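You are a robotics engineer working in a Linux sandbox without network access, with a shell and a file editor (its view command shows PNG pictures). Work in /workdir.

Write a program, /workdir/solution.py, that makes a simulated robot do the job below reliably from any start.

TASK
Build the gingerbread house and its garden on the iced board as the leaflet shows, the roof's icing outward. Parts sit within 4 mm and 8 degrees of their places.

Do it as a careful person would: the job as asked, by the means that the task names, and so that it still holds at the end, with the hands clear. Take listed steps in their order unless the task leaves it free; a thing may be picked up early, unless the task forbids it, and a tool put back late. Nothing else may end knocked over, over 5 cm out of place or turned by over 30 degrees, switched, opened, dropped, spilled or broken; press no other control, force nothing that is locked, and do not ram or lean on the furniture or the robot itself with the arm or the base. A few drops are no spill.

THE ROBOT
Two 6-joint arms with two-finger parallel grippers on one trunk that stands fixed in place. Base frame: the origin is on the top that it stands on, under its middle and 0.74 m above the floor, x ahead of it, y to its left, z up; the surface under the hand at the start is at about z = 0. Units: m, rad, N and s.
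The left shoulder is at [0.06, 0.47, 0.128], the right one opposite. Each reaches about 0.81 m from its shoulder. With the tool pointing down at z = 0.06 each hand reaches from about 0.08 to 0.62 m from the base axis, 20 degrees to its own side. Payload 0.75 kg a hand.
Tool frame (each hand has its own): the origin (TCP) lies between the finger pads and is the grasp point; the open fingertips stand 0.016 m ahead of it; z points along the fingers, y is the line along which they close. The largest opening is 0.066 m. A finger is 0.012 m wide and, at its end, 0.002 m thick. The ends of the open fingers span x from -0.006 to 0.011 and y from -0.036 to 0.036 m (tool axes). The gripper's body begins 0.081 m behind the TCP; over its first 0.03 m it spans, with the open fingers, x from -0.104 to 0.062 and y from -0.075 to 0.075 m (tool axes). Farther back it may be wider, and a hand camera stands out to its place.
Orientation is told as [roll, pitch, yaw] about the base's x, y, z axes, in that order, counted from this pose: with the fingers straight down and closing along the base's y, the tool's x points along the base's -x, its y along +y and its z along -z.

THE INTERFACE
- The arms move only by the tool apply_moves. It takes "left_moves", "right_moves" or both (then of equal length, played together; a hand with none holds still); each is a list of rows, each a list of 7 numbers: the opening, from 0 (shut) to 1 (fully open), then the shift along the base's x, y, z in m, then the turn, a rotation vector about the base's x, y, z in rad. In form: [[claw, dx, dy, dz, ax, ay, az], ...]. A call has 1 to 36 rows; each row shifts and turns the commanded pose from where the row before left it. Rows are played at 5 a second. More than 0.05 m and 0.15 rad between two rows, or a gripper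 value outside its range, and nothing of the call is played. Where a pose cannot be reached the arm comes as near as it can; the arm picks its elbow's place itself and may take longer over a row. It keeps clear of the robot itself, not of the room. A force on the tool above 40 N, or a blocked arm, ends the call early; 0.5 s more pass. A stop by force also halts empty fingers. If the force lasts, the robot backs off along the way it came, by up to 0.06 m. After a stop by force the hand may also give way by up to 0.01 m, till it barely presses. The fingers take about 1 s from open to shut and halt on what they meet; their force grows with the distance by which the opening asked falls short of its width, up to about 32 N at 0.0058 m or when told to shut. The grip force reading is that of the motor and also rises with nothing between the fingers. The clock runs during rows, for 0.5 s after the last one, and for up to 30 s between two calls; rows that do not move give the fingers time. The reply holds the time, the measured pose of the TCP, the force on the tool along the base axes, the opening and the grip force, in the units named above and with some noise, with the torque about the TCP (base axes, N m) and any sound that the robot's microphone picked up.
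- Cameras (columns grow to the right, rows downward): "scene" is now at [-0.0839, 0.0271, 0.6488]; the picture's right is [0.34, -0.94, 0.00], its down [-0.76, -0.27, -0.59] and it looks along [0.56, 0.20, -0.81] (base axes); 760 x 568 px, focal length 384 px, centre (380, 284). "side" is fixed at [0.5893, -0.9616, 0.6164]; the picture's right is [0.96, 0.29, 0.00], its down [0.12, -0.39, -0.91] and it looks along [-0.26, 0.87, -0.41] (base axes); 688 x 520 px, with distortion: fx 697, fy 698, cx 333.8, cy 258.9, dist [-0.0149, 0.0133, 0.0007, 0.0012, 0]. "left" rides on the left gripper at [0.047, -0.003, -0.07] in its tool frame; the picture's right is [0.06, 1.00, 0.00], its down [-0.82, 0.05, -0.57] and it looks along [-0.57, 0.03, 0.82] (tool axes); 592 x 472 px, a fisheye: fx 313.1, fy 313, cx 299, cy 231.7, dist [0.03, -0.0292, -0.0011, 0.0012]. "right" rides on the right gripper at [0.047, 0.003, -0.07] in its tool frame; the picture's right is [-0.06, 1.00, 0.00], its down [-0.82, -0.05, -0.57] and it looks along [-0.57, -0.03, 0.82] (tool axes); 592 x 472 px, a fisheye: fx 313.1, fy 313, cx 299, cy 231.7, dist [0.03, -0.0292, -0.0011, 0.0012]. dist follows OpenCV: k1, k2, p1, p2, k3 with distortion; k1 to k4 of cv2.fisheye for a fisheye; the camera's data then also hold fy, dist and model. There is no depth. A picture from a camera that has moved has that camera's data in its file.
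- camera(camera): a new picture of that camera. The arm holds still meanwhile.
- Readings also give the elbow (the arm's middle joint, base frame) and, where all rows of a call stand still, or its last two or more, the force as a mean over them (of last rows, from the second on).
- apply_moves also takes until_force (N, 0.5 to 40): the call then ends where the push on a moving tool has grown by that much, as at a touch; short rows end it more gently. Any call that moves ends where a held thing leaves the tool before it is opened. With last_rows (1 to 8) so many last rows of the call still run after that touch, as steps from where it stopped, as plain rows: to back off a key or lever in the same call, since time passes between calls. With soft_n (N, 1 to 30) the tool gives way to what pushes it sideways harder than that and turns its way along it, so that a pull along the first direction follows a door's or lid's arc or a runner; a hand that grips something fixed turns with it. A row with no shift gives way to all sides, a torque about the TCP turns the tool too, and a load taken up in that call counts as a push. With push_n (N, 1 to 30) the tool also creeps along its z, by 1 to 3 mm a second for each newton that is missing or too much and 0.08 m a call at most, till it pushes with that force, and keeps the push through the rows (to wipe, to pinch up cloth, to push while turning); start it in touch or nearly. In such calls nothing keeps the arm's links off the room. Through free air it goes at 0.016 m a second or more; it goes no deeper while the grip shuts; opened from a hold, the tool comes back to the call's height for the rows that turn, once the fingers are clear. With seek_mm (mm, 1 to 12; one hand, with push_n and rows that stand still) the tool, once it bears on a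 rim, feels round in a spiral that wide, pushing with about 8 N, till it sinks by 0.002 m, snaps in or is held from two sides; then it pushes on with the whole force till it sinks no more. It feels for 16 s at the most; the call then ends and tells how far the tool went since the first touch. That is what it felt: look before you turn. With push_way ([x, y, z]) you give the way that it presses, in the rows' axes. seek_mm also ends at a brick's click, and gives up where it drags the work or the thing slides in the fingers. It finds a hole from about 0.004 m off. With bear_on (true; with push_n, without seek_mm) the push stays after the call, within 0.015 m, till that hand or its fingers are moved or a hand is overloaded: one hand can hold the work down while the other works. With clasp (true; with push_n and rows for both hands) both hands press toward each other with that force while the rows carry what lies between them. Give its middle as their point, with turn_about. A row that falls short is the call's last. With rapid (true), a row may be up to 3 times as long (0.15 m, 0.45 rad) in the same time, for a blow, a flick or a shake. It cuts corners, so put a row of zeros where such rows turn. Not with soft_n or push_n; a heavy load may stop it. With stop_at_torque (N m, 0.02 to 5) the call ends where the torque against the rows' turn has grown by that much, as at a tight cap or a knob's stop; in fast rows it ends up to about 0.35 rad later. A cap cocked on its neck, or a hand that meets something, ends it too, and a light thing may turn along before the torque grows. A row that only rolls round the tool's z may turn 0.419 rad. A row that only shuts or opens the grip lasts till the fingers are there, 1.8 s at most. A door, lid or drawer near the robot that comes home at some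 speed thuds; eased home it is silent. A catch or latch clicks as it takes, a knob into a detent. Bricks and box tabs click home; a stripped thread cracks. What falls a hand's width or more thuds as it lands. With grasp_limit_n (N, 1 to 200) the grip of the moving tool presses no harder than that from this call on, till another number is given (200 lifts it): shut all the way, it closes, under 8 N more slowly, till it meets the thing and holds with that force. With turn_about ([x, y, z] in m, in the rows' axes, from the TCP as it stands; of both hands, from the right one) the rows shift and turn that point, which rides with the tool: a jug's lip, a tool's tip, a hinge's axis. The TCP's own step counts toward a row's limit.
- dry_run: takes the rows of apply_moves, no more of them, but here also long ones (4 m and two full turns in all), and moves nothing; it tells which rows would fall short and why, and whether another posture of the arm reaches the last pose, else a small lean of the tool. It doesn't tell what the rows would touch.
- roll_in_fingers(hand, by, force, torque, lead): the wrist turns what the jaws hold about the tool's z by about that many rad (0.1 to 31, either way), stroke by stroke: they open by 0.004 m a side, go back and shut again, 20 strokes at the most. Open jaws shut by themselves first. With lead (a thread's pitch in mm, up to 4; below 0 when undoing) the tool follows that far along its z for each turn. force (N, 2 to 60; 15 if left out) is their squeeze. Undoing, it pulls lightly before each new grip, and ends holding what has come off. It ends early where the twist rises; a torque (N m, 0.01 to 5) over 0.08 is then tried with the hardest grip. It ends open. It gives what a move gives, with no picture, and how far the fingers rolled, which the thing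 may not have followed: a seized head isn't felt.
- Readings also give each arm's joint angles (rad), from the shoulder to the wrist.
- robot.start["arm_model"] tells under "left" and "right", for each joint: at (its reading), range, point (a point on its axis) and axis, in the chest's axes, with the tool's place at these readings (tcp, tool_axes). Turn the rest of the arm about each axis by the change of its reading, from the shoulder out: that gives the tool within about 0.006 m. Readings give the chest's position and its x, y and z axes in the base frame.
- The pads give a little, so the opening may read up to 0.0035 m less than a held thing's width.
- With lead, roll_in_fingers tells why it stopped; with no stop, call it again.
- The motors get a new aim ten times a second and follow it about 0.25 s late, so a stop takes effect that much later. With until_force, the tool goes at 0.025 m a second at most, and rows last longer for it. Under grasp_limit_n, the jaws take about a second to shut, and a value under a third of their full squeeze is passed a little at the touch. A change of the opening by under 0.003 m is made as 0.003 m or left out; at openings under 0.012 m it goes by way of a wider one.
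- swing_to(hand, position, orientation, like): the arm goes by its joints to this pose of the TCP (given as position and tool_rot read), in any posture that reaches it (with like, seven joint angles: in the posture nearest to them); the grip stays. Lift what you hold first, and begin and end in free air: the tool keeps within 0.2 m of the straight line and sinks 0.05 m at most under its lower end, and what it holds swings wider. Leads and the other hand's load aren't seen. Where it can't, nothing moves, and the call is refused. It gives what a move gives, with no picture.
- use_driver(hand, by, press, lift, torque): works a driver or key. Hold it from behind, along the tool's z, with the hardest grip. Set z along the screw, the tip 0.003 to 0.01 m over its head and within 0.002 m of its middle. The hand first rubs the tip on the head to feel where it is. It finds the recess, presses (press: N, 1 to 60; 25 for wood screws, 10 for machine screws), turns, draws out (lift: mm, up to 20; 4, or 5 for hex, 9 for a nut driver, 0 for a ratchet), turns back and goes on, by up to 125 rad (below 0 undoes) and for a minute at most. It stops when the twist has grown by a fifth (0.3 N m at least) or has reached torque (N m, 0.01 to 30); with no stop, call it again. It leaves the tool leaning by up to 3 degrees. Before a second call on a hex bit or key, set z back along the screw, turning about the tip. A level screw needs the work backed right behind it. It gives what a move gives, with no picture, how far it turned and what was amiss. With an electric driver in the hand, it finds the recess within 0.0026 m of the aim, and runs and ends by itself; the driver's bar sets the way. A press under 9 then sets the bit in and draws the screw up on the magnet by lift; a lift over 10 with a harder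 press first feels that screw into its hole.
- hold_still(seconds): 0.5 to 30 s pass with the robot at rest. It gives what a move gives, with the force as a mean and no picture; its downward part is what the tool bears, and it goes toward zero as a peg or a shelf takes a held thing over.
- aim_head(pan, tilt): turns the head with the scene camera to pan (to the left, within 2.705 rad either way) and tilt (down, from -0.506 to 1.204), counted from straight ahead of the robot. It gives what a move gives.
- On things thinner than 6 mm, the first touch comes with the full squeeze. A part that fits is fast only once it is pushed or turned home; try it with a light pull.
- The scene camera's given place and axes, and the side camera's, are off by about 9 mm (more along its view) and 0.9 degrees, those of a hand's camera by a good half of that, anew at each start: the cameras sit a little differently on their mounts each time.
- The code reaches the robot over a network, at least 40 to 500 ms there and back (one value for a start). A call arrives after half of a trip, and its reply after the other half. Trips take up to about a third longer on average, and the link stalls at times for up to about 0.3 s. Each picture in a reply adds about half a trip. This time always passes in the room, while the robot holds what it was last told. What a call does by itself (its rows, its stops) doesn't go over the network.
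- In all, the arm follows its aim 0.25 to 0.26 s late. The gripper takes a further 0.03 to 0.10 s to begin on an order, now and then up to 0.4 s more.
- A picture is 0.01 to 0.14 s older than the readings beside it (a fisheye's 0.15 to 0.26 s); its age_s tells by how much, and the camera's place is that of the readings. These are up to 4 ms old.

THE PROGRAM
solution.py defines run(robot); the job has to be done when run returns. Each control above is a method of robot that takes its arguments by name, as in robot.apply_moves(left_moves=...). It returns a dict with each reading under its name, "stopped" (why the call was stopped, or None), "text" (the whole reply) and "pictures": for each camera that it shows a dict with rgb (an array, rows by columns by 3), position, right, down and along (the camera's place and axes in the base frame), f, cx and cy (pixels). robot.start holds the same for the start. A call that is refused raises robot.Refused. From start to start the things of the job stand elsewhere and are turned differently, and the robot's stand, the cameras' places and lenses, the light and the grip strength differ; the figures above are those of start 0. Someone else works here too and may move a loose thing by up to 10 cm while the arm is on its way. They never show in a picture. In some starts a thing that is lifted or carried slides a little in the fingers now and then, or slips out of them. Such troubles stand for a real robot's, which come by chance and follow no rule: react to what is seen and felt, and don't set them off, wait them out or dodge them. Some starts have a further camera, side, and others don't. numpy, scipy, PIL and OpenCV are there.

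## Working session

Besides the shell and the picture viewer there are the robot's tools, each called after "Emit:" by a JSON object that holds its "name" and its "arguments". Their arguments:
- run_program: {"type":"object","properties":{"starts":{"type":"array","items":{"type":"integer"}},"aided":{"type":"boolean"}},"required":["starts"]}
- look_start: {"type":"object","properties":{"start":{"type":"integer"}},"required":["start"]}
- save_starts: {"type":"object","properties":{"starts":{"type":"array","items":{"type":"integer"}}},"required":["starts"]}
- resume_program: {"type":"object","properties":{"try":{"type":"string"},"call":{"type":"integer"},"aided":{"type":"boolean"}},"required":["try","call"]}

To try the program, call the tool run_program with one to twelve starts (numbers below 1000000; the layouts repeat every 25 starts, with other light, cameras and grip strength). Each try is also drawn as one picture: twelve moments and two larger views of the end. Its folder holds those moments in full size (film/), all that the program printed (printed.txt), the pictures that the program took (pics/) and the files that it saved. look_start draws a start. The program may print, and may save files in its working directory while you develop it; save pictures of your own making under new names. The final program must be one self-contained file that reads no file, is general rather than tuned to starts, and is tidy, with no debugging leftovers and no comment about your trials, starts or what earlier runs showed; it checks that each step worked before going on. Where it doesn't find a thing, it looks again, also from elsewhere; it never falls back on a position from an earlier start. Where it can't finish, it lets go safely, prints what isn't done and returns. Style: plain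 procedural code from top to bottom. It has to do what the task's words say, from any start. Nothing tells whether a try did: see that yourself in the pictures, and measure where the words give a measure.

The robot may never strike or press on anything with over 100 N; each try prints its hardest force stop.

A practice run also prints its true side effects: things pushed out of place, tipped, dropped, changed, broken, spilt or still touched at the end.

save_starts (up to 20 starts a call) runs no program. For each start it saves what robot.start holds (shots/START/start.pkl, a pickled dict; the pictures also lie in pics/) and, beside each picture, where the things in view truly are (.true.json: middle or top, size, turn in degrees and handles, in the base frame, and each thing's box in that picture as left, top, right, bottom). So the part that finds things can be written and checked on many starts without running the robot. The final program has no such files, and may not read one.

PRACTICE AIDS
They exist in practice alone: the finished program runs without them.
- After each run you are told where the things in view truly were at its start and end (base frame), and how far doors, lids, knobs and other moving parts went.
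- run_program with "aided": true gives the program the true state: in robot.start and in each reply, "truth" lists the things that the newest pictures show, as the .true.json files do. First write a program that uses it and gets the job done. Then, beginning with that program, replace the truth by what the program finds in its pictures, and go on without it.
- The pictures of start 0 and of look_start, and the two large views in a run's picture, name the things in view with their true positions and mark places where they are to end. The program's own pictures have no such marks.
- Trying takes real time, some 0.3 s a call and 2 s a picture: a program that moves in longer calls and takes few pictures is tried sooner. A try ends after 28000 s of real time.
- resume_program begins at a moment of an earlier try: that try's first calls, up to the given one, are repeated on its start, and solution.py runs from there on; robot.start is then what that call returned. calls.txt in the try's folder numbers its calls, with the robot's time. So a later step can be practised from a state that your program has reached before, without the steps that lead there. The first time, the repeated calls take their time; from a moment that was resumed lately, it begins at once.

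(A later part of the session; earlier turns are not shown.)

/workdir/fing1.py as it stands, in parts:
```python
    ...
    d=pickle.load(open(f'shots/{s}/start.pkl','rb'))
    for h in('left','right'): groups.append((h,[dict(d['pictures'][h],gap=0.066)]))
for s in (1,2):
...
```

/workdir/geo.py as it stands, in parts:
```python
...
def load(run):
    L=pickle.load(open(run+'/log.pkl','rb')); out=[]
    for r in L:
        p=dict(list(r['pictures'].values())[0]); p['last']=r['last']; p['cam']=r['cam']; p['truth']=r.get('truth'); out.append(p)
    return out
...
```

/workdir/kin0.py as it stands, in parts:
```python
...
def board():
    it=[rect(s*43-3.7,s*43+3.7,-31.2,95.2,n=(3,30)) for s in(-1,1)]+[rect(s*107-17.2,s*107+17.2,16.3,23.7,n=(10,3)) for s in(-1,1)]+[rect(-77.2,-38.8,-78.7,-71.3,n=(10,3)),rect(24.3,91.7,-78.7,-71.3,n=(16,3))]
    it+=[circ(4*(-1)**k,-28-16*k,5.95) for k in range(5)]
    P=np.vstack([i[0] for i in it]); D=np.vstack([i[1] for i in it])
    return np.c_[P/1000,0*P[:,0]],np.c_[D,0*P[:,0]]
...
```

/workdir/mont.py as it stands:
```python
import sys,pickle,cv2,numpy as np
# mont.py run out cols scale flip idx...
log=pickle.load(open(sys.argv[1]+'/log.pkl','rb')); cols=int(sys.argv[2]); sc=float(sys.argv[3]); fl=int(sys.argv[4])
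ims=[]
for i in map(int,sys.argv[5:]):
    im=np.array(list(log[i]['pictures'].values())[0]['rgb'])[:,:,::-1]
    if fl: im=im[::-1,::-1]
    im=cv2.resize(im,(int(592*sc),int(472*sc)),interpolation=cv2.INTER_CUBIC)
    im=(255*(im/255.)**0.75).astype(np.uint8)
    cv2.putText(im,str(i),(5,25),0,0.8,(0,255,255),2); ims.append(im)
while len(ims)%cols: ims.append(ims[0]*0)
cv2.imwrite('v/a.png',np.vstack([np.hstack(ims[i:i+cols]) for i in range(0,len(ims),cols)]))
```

```bash
cd /workdir; grep -E "grip|\['|\[\]|force|block" runs/008_start1/printed.txt | head -30; grep -B1 grip runs/008_start1/printed.txt | grep -v grip | cut -c1-150; python3 mont.py runs/008_start1 4 0.8 0 0 1 2 3 4 5 6 8 12 13 14 17
```

```text
grip 33.0
[]
grip 33.2
[]
grip 32.7
[]
grip 33.3
[]
grip 32.7
grip 25.2
grip 25.9
grip 25.6
grip 25.5
left [0.2396 0.4624 0.0788] [ 0.   0.  72.7] -> [0.2378, 0.4617, 0.0832] [-0.1 -0.6 72.9] [2.4, -0.2, 6.4] 0.0036 17.8 None
--
left [0.3984 0.4318 0.116 ] [ 0.   0.  72.7] -> [0.395, 0.4311, 0.1196] [ 0.2 -0.6 72.6] [1.2, -0.3, 6.6] 0.0043 62.5 None
--
left [0.4394 0.4258 0.1171] [ 0.   0.  72.7] -> [0.4353, 0.4238, 0.1202] [ 0.  -0.6 72.6] [1.0, 0.4, 7.0] 0.0043 106.7 None
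--
left [0.3201 0.4485 0.0817] [ 0.   0.  72.7] -> [0.3161, 0.4466, 0.0864] [-0.1 -0.6 72.6] [1.5, 0.5, 5.4] 0.0038 150.4 None
--
right [ 0.1854 -0.0854  0.0707] [ 0.  0. 93.] -> [0.1888, -0.0881, 0.0783] [ 0.9  0.1 92.7] [0.4, 1.4, 4.3] 0.0038 201.5 None
--
right [ 0.1987 -0.1557  0.0499] [ 0.  0. 93.] -> [0.1928, -0.1654, 0.0565] [ 0.9 -0.4 11.8] [1.5, 1.6, 3.5] 0.0 237.6 None
--
right [ 0.2402 -0.0634  0.0661] [ 0.  0. 93.] -> [0.2334, -0.0738, 0.0701] [ 0.6 -0.1 11.8] [-0.4, 1.7, 4.3] 0.0 275.4 None
--
right [ 0.2831 -0.0701  0.0858] [ 0.  0. 93.] -> [0.2778, -0.0809, 0.0899] [ 0.7 -0.1 12.1] [1.0, 1.6, 3.0] 0.0 312.7 None
--
right [ 0.1469 -0.1181  0.036 ] [ 0.  0. 93.] -> [0.1417, -0.1275, 0.0479] [ 1.5 -0.6 12. ] [0.8, -1.4, 14.6] 0.0 352.2 None
```

View /workdir/v/a.png

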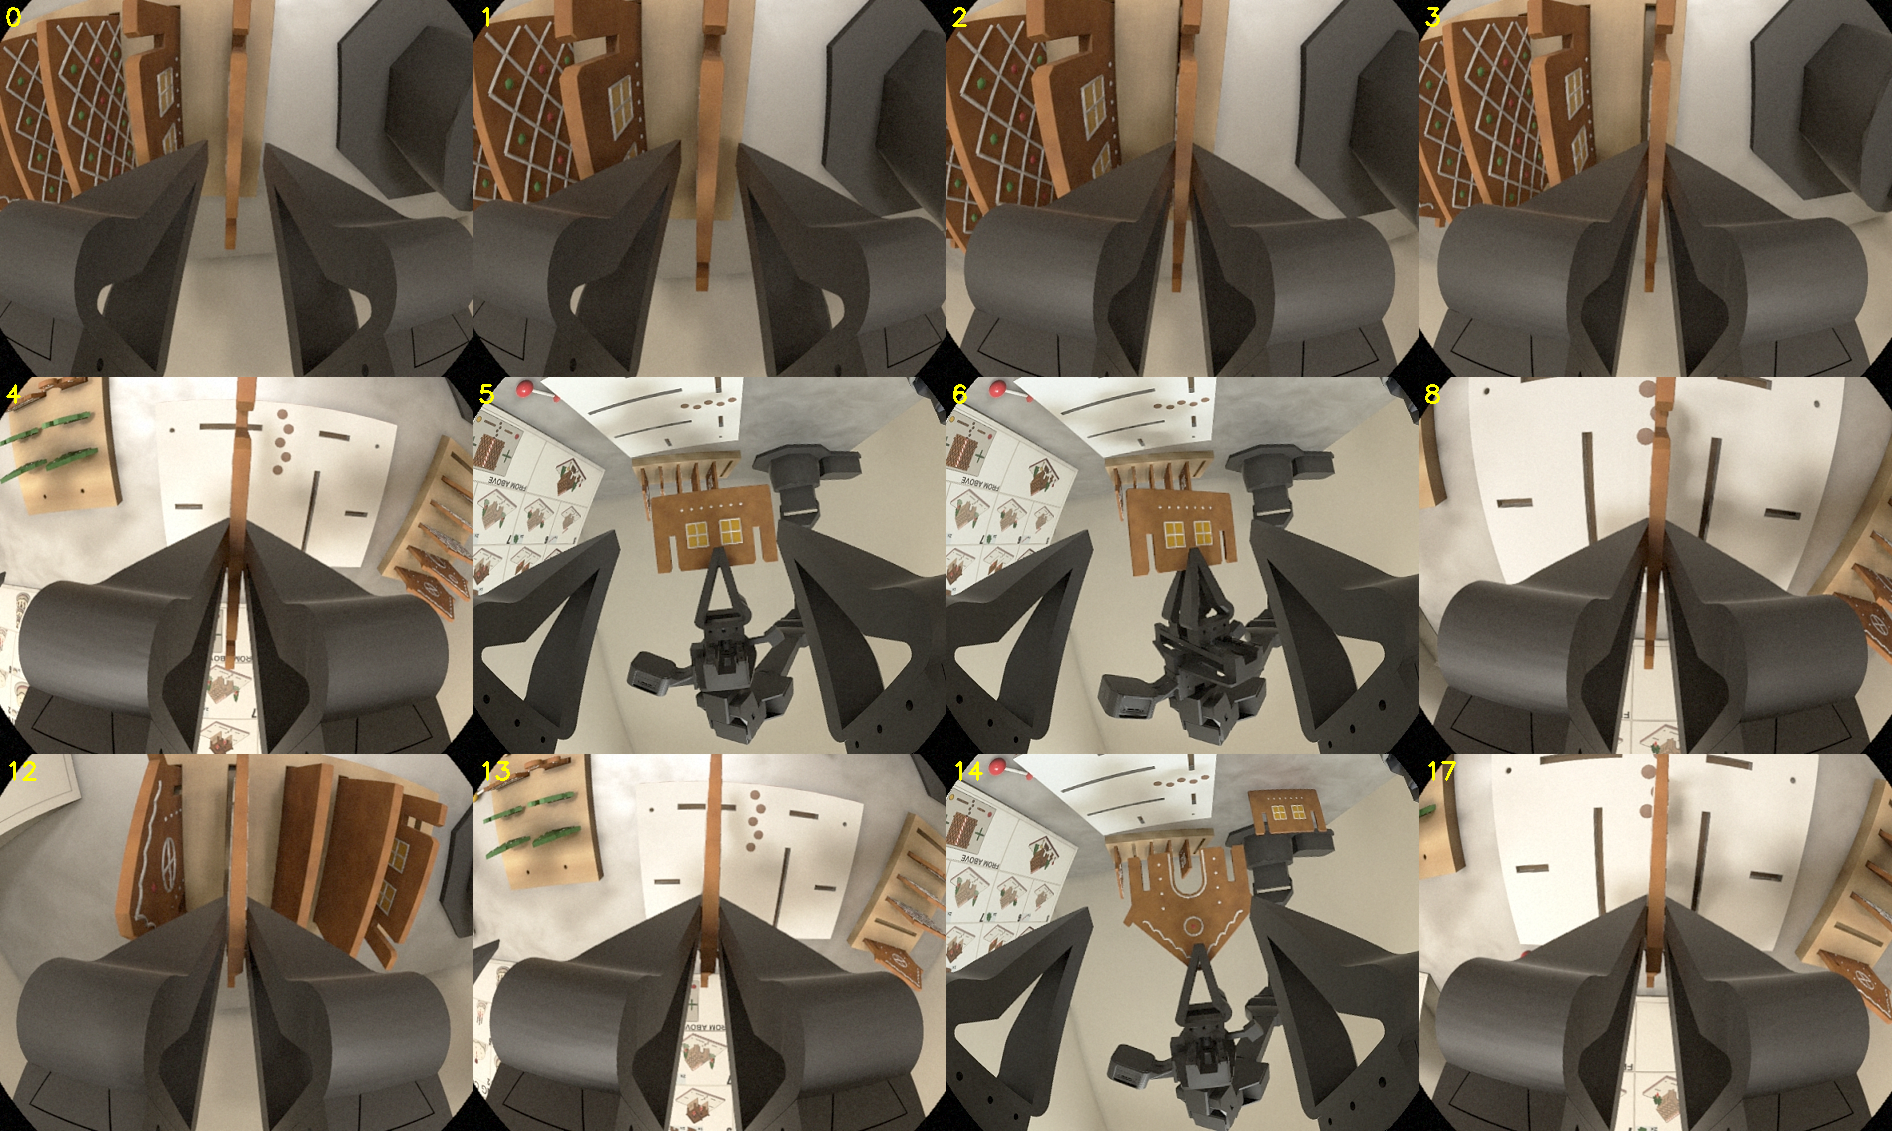

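```bash
cd /workdir; python3 -c "
from geo import *
L=load('runs/008_start1')
ims=[]
for i,(u,v) in ((5,(305,190)),(14,(305,180)),(23,(305,180)),(32,(305,190)),(38,(300,200)),(40,(300,200))):
    im=L[i]['rgb'][:,:,::-1]; im=(255*(im/255.)**0.8).astype(np.uint8)
    im=cv2.resize(im[v-100:v+100,u-100:u+100],None,fx=3,fy=3,interpolation=cv2.INTER_CUBIC)
    for a in range(0,200,20): cv2.line(im,(a*3+1,0),(a*3+1,8),(0,0,255)); cv2.putText(im,str(a+u-100),(a*3,20),0,0.4,(0,0,255)); cv2.line(im,(0,a*3+1),(8,a*3+1),(0,0,255)); cv2.putText(im,str(a+v-100),(10,a*3+5),0,0.4,(0,0,255))
    ims.append(im)
cv2.imwrite('v/a.png',np.vstack([np.hstack(ims[:3]),np.hstack(ims[3:])]))
"
```

```text
(no output)
```

View /workdir/v/a.png

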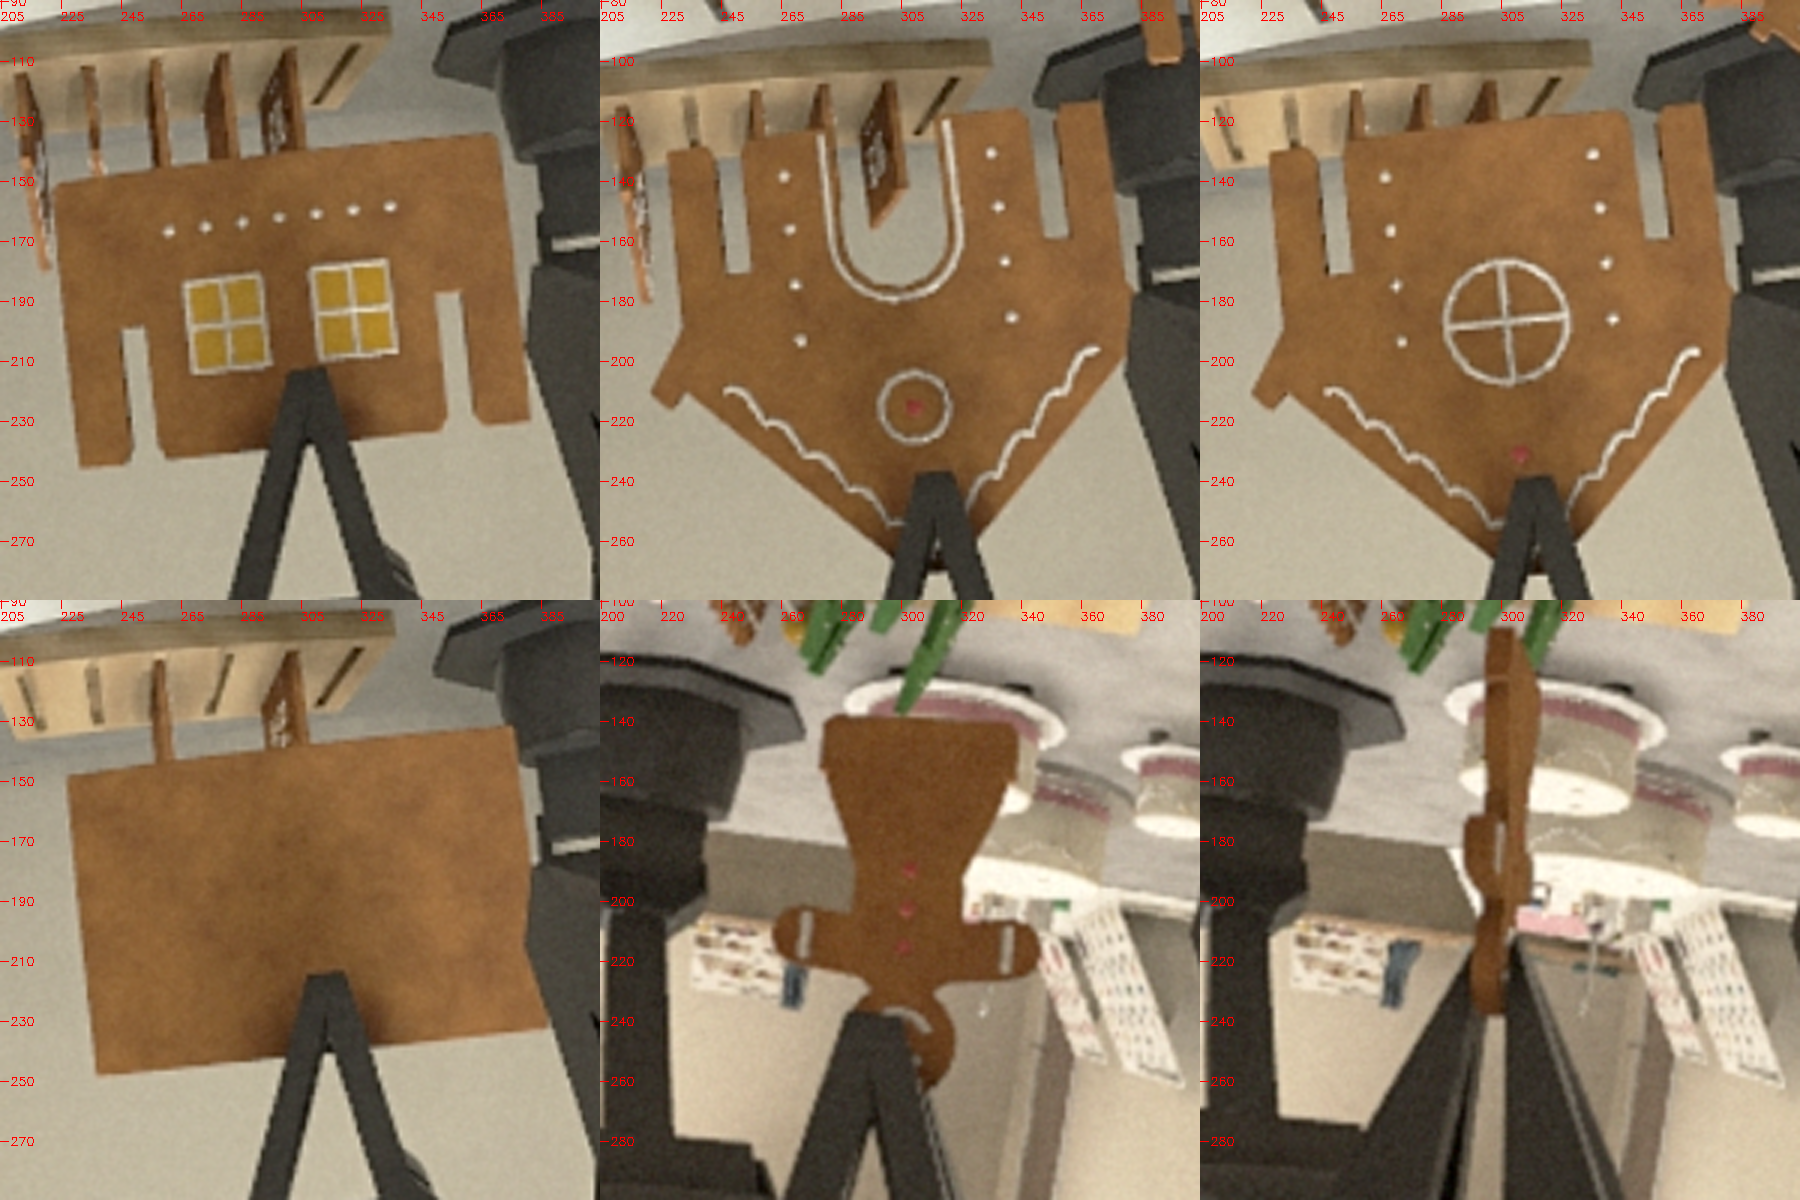

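```bash
mkdir -p /workdir/src; cd /workdir; cat > src/a_base.py <<'EOF'
"""Build the gingerbread house and its garden on the iced board.

Every thing is known by its shape and is found by fitting that shape's edges to the pictures of the hand
cameras.  Lengths are in metres and angles in radians unless a name or a comment says otherwise; a pose
is a 4 x 4 matrix.
"""
from types import SimpleNamespace as Record

import cv2
import numpy as np
from scipy.ndimage import gaussian_filter1d, map_coordinates
from scipy.spatial.transform import Rotation

MM = 0.001
DEG = np.pi / 180
HANDS = ("left", "right")
inv = np.linalg.inv
norm = np.linalg.norm


class Trouble(Exception):
    """A step could not be done."""


# ---------------------------------------------------------------- poses

def shift(x=0.0, y=0.0, z=0.0):
    pose = np.eye(4)
    pose[:3, 3] = x, y, z
    return pose


def turn(axis, angle):
    i, j = {"x": (1, 2), "y": (2, 0), "z": (0, 1)}[axis]
    pose = np.eye(4)
    pose[i, i] = pose[j, j] = np.cos(angle)
    pose[j, i] = np.sin(angle)
    pose[i, j] = -pose[j, i]
    return pose


def from_vector(vector):
    """The pose for a shift and a rotation vector."""
    pose = shift(*vector[:3])
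    pose[:3, :3] = cv2.Rodrigues(np.array(vector[3:], float))[0]
    return pose


def to_vector(pose):
    return np.r_[pose[:3, 3], Rotation.from_matrix(pose[:3, :3]).as_rotvec()]


def from_axes(x, z, origin):
    """The pose with this z axis and with its x axis as near to x as can be."""
    z = unit(np.array(z, float))
    x = unit(np.array(x, float) - z * np.dot(x, z))
    pose = shift(*origin)
    pose[:3, :3] = np.c_[x, np.cross(z, x), z]
    return pose


def apply(pose, points):
    return np.asarray(points) @ pose[:3, :3].T + pose[:3, 3]


def unit(vectors):
    return vectors / (norm(vectors, axis=-1, keepdims=True) + 1e-12)


def heading(pose):
    return np.arctan2(pose[1, 0], pose[0, 0])


def levelled(pose):
    """The same place and heading, standing flat on the table."""
    return shift(pose[0, 3], pose[1, 3]) @ turn("z", heading(pose))


def apart(a, b):
    """The distance and the angle between two poses."""
    difference = to_vector(inv(a) @ b)
    return norm(difference[:3]), norm(difference[3:])


def solve(residuals, start, rounds=5):
    """Gauss-Newton for residuals given in standard deviations; large ones count less."""
    x = np.array(start, float)
    for _ in range(rounds):
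        r = residuals(x)
        slope = np.stack([(residuals(x + 1e-6 * e) - r) / 1e-6 for e in np.eye(len(x))], 1)
        weighted = slope.T / np.sqrt(1 + (r / 3) ** 2)
        x -= np.linalg.solve(weighted @ slope, weighted @ r)
    return x


# ---------------------------------------------------------------- arm kinematics

SHOULDER = {"left": np.array([0.06, 0.47, 0.128]), "right": np.array([0.06, -0.47, 0.128])}
JOINT_SIGN = {"left": np.array([-1, 1, 1, -1, 1, -1]), "right": np.ones(6)}
JOINT_LOW = np.array([-3.054, -1.815, 0.035, -3.054, -1.832, -3.054])
JOINT_HIGH = np.array([3.054, 1.221, 3.106, 3.054, 2.199, 3.054])
UPPER_ARM, UPPER_BEND, FOREARM, WRIST_TO_TCP = np.hypot(0.06, 0.3), np.arctan2(0.06, 0.3), 0.3, 0.2
DOWN = np.diag([-1.0, 1.0, -1.0, 1.0])


def links(hand, q):
    """The poses of the elbow, the wrist and the tool at the joint angles q."""
    elbow = shift(*SHOULDER[hand]) @ turn("z", q[0]) @ turn("y", q[1]) @ shift(0.06, 0, 0.3) @ turn("y", q[2])
    wrist = elbow @ shift(z=FOREARM) @ turn("z", q[3]) @ turn("y", q[4])
    return elbow, wrist, wrist @ turn("z", q[5]) @ shift(z=WRIST_TO_TCP)


def forward(hand, q):
    return links(hand, q)[2]


def inverse(hand, tool, near=None):
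    """The joint angles for a tool pose, elbow up, or None where the wrist is out of reach.

    With near, they are those of the same posture; otherwise the wrist bends downward."""
    wrist = tool[:3, 3] - WRIST_TO_TCP * tool[:3, 2] - SHOULDER[hand]
    reach = norm(wrist)
    bend = (reach ** 2 - UPPER_ARM ** 2 - FOREARM ** 2) / (2 * UPPER_ARM * FOREARM)
    if abs(bend) > 1:
        return None
    bend = np.arccos(bend)
    lead = np.arctan2(FOREARM * np.sin(bend), UPPER_ARM + FOREARM * np.cos(bend))
    q = np.zeros(6)
    q[:3] = np.arctan2(wrist[1], wrist[0]), np.arccos(wrist[2] / reach) - lead - UPPER_BEND, bend + UPPER_BEND
    rest = (turn("z", q[0]) @ turn("y", q[1] + q[2]))[:3, :3].T @ tool[:3, :3]
    options = []
    for s in (1, -1):
        q[3:] = (np.arctan2(s * rest[1, 2], s * rest[0, 2]), s * np.arccos(np.clip(rest[2, 2], -1, 1)),
                 np.arctan2(s * rest[2, 1], -s * rest[2, 0]))
        options.append(q.copy() if near is None else near + (q - near + np.pi) % (2 * np.pi) - np.pi)
    return options[0] if near is None else min(options, key=lambda option: norm(option - near))


# ---------------------------------------------------------------- cameras

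MOUNT = {"left": from_axes((0.0597, 0.9982, 0.0004), (-0.574, 0.0345, 0.818), (0.047, -0.003, -0.07)),
         "right": from_axes((-0.0597, 0.9982, 0.0004), (-0.574, -0.0345, 0.818), (0.047, 0.003, -0.07))}


def fisheye_gain(k, angle):
    square = angle * angle
    return 1 + square * (k[0] + square * (k[1] + square * (k[2] + square * k[3])))


def project(view, points):
    """The pixels of points that are given in the camera's frame."""
    if view.fisheye:
        radius = np.hypot(points[..., 0], points[..., 1]) + 1e-12
        angle = np.minimum(np.arctan2(radius, points[..., 2]), 1.5)
        scale = angle * fisheye_gain(view.dist, angle) / radius
    else:
        scale = 1 / np.maximum(points[..., 2], 1e-3)
    return points[..., :2] * scale[..., None] * view.focal + view.centre


def pixels(view, points):
    """The pixels of points that are given in the base frame."""
    return project(view, apply(inv(view.pose), points))


def rays(view, spots):
    """Unit directions through pixels, in the base frame."""
    flat = (np.asarray(spots, float) - view.centre) / view.focal
    radius = norm(flat, axis=-1, keepdims=True) + 1e-12
    angle = radius if view.fisheye else np.arctan(radius)
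    for _ in range(8 if view.fisheye else 0):
        angle = np.minimum(radius / fisheye_gain(view.dist, angle), 1.5)
    return np.concatenate([flat / radius * np.sin(angle), np.cos(angle)], -1) @ view.pose[:3, :3].T


def in_frame(view, spots, border=4):
    height, width = view.rgb.shape[:2]
    inside = ((spots > border) & (spots < (width - 1 - border, height - 1 - border))).all(-1)
    return inside & (norm(spots - view.centre, axis=-1) < 318) if view.fisheye else inside


def sample(image, spots, order=1):
    if image.ndim == 3:
        return np.stack([sample(image[..., c], spots, order) for c in range(image.shape[2])], -1)
    return map_coordinates(image, [spots[..., 1], spots[..., 0]], order=order, mode="nearest")


def make_view(picture):
    pose = from_axes(picture["right"], picture["along"], picture["position"])
    return Record(rgb=np.asarray(picture["rgb"], np.float32), pose=pose, hidden=None,
                  fisheye=picture.get("model") == "fisheye", dist=picture.get("dist"),
                  focal=np.array([picture["f"], picture.get("fy", picture["f"])]),
                  centre=np.array([picture["cx"], picture["cy"]]))
EOF
cat > dev.py <<'EOF'
import glob,pickle,json,sys
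import numpy as np
np.set_printoptions(precision=2,suppress=True,linewidth=200)
for _f in sorted(glob.glob('/workdir/src/*.py')): exec(compile(open(_f).read(),_f,'exec'))
def loadlog(run):
    out=[]
    for r in pickle.load(open(run+'/log.pkl','rb')):
        v=make_view(list(r['pictures'].values())[0]); v.last=r['last']; v.cam=r['cam']; v.truth=r.get('truth'); out.append(v)
    return out
def bgr(v,g=0.8): return (255*(np.clip(v.rgb[:,:,::-1],0,255)/255.)**g).astype(np.uint8)
def tile(ims,cols,path='/workdir/v/a.png'):
    h=max(i.shape[0] for i in ims); w=max(i.shape[1] for i in ims)
    ims=[cv2.copyMakeBorder(i,0,h-i.shape[0],0,w-i.shape[1],cv2.BORDER_CONSTANT) for i in ims]
    while len(ims)%cols: ims.append(ims[0]*0)
    cv2.imwrite(path,np.vstack([np.hstack(ims[i:i+cols]) for i in range(0,len(ims),cols)]))
def rectify(v,F,xr,zr,res,step=10):
    X,Z=np.meshgrid(np.arange(xr[0],xr[1],res),np.arange(zr[1],zr[0],-res))
    uv=pixels(v,apply(F,np.stack([X,0*X,Z],-1)/1000)).astype(np.float32)
    im=cv2.remap(bgr(v),uv[...,0],uv[...,1],cv2.INTER_CUBIC)
    if step:
      for x in np.arange(np.ceil(xr[0]/step)*step,xr[1],step):
        u=min(int(round((x-xr[0])/res)),im.shape[1]-1); im[:,u]=im[:,u]*0.7+np.array([255,100,0])*0.3; cv2.putText(im,str(int(x)),(u+1,10),0,0.35,(0,0,255),1)
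      for y in np.arange(np.ceil(zr[0]/step)*step,zr[1],step):
        w=min(int(round((zr[1]-y)/res)),im.shape[0]-1); im[w]=im[w]*0.7+np.array([255,100,0])*0.3; cv2.putText(im,str(int(y)),(0,w-1),0,0.35,(0,0,255),1)
    return im
def pnp(v,P,U,init):
    P=np.array(P,float)/1000; U=np.array(U,float)
    x=solve(lambda x:np.r_[(pixels(v,apply(init@from_vector(x),P))-U).ravel(),x*1],np.zeros(6),20); return init@from_vector(x)
EOF
cat > t1.py <<'EOF'
from dev import *
L=loadlog('runs/008_start1'); L0=loadlog('runs/005_start0')
# wall
F=pnp(L[5],[(-62,0,0),(62,0,0),(62,0,80),(-62,0,80)],[(223,150.5),(369.5,133.5),(381,229.5),(231,245.5)][::1],shift(.28,.1,.15)@turn('z',np.pi))
ims=[rectify(L[5],F,(-75,75),(-10,130),0.25)]
o=lambda i:L[i].last['left_position']
F2=shift(*(np.array(o(14))-o(5)))@F@shift(z=-0.037)
ims.append(rectify(L[14],F2,(-75,75),(-10,130),0.25))
F3=pnp(L[38],[(-18,0,0),(18,0,0),(24.5,0,44),(-24.5,0,44),(0,0,70)],[(274,138),(339,140),(346,216),(257,211),(302,264)],shift(.28,.03,.14)@turn('z',0))
ims.append(rectify(L[38],F3,(-37.5,37.5),(-2,72),0.125,5))
v=L0[22]
print(v.last['right_position'])
im=cv2.resize(bgr(v)[::-1,::-1][100:330,160:430],None,fx=2.2,fy=2.2,interpolation=cv2.INTER_CUBIC); ims.append(im)
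im=cv2.resize(bgr(L0[21])[::-1,::-1][90:290,180:420],None,fx=2.5,fy=2.5,interpolation=cv2.INTER_CUBIC); ims.append(im)
im=cv2.resize(bgr(L0[23])[::-1,::-1][170:430,150:430],None,fx=2.1,fy=2.1,interpolation=cv2.INTER_CUBIC); ims.append(im)
tile(ims,3)
EOF
python3 t1.py
```

```text
[0.2482, -0.1267, 0.1116]
```

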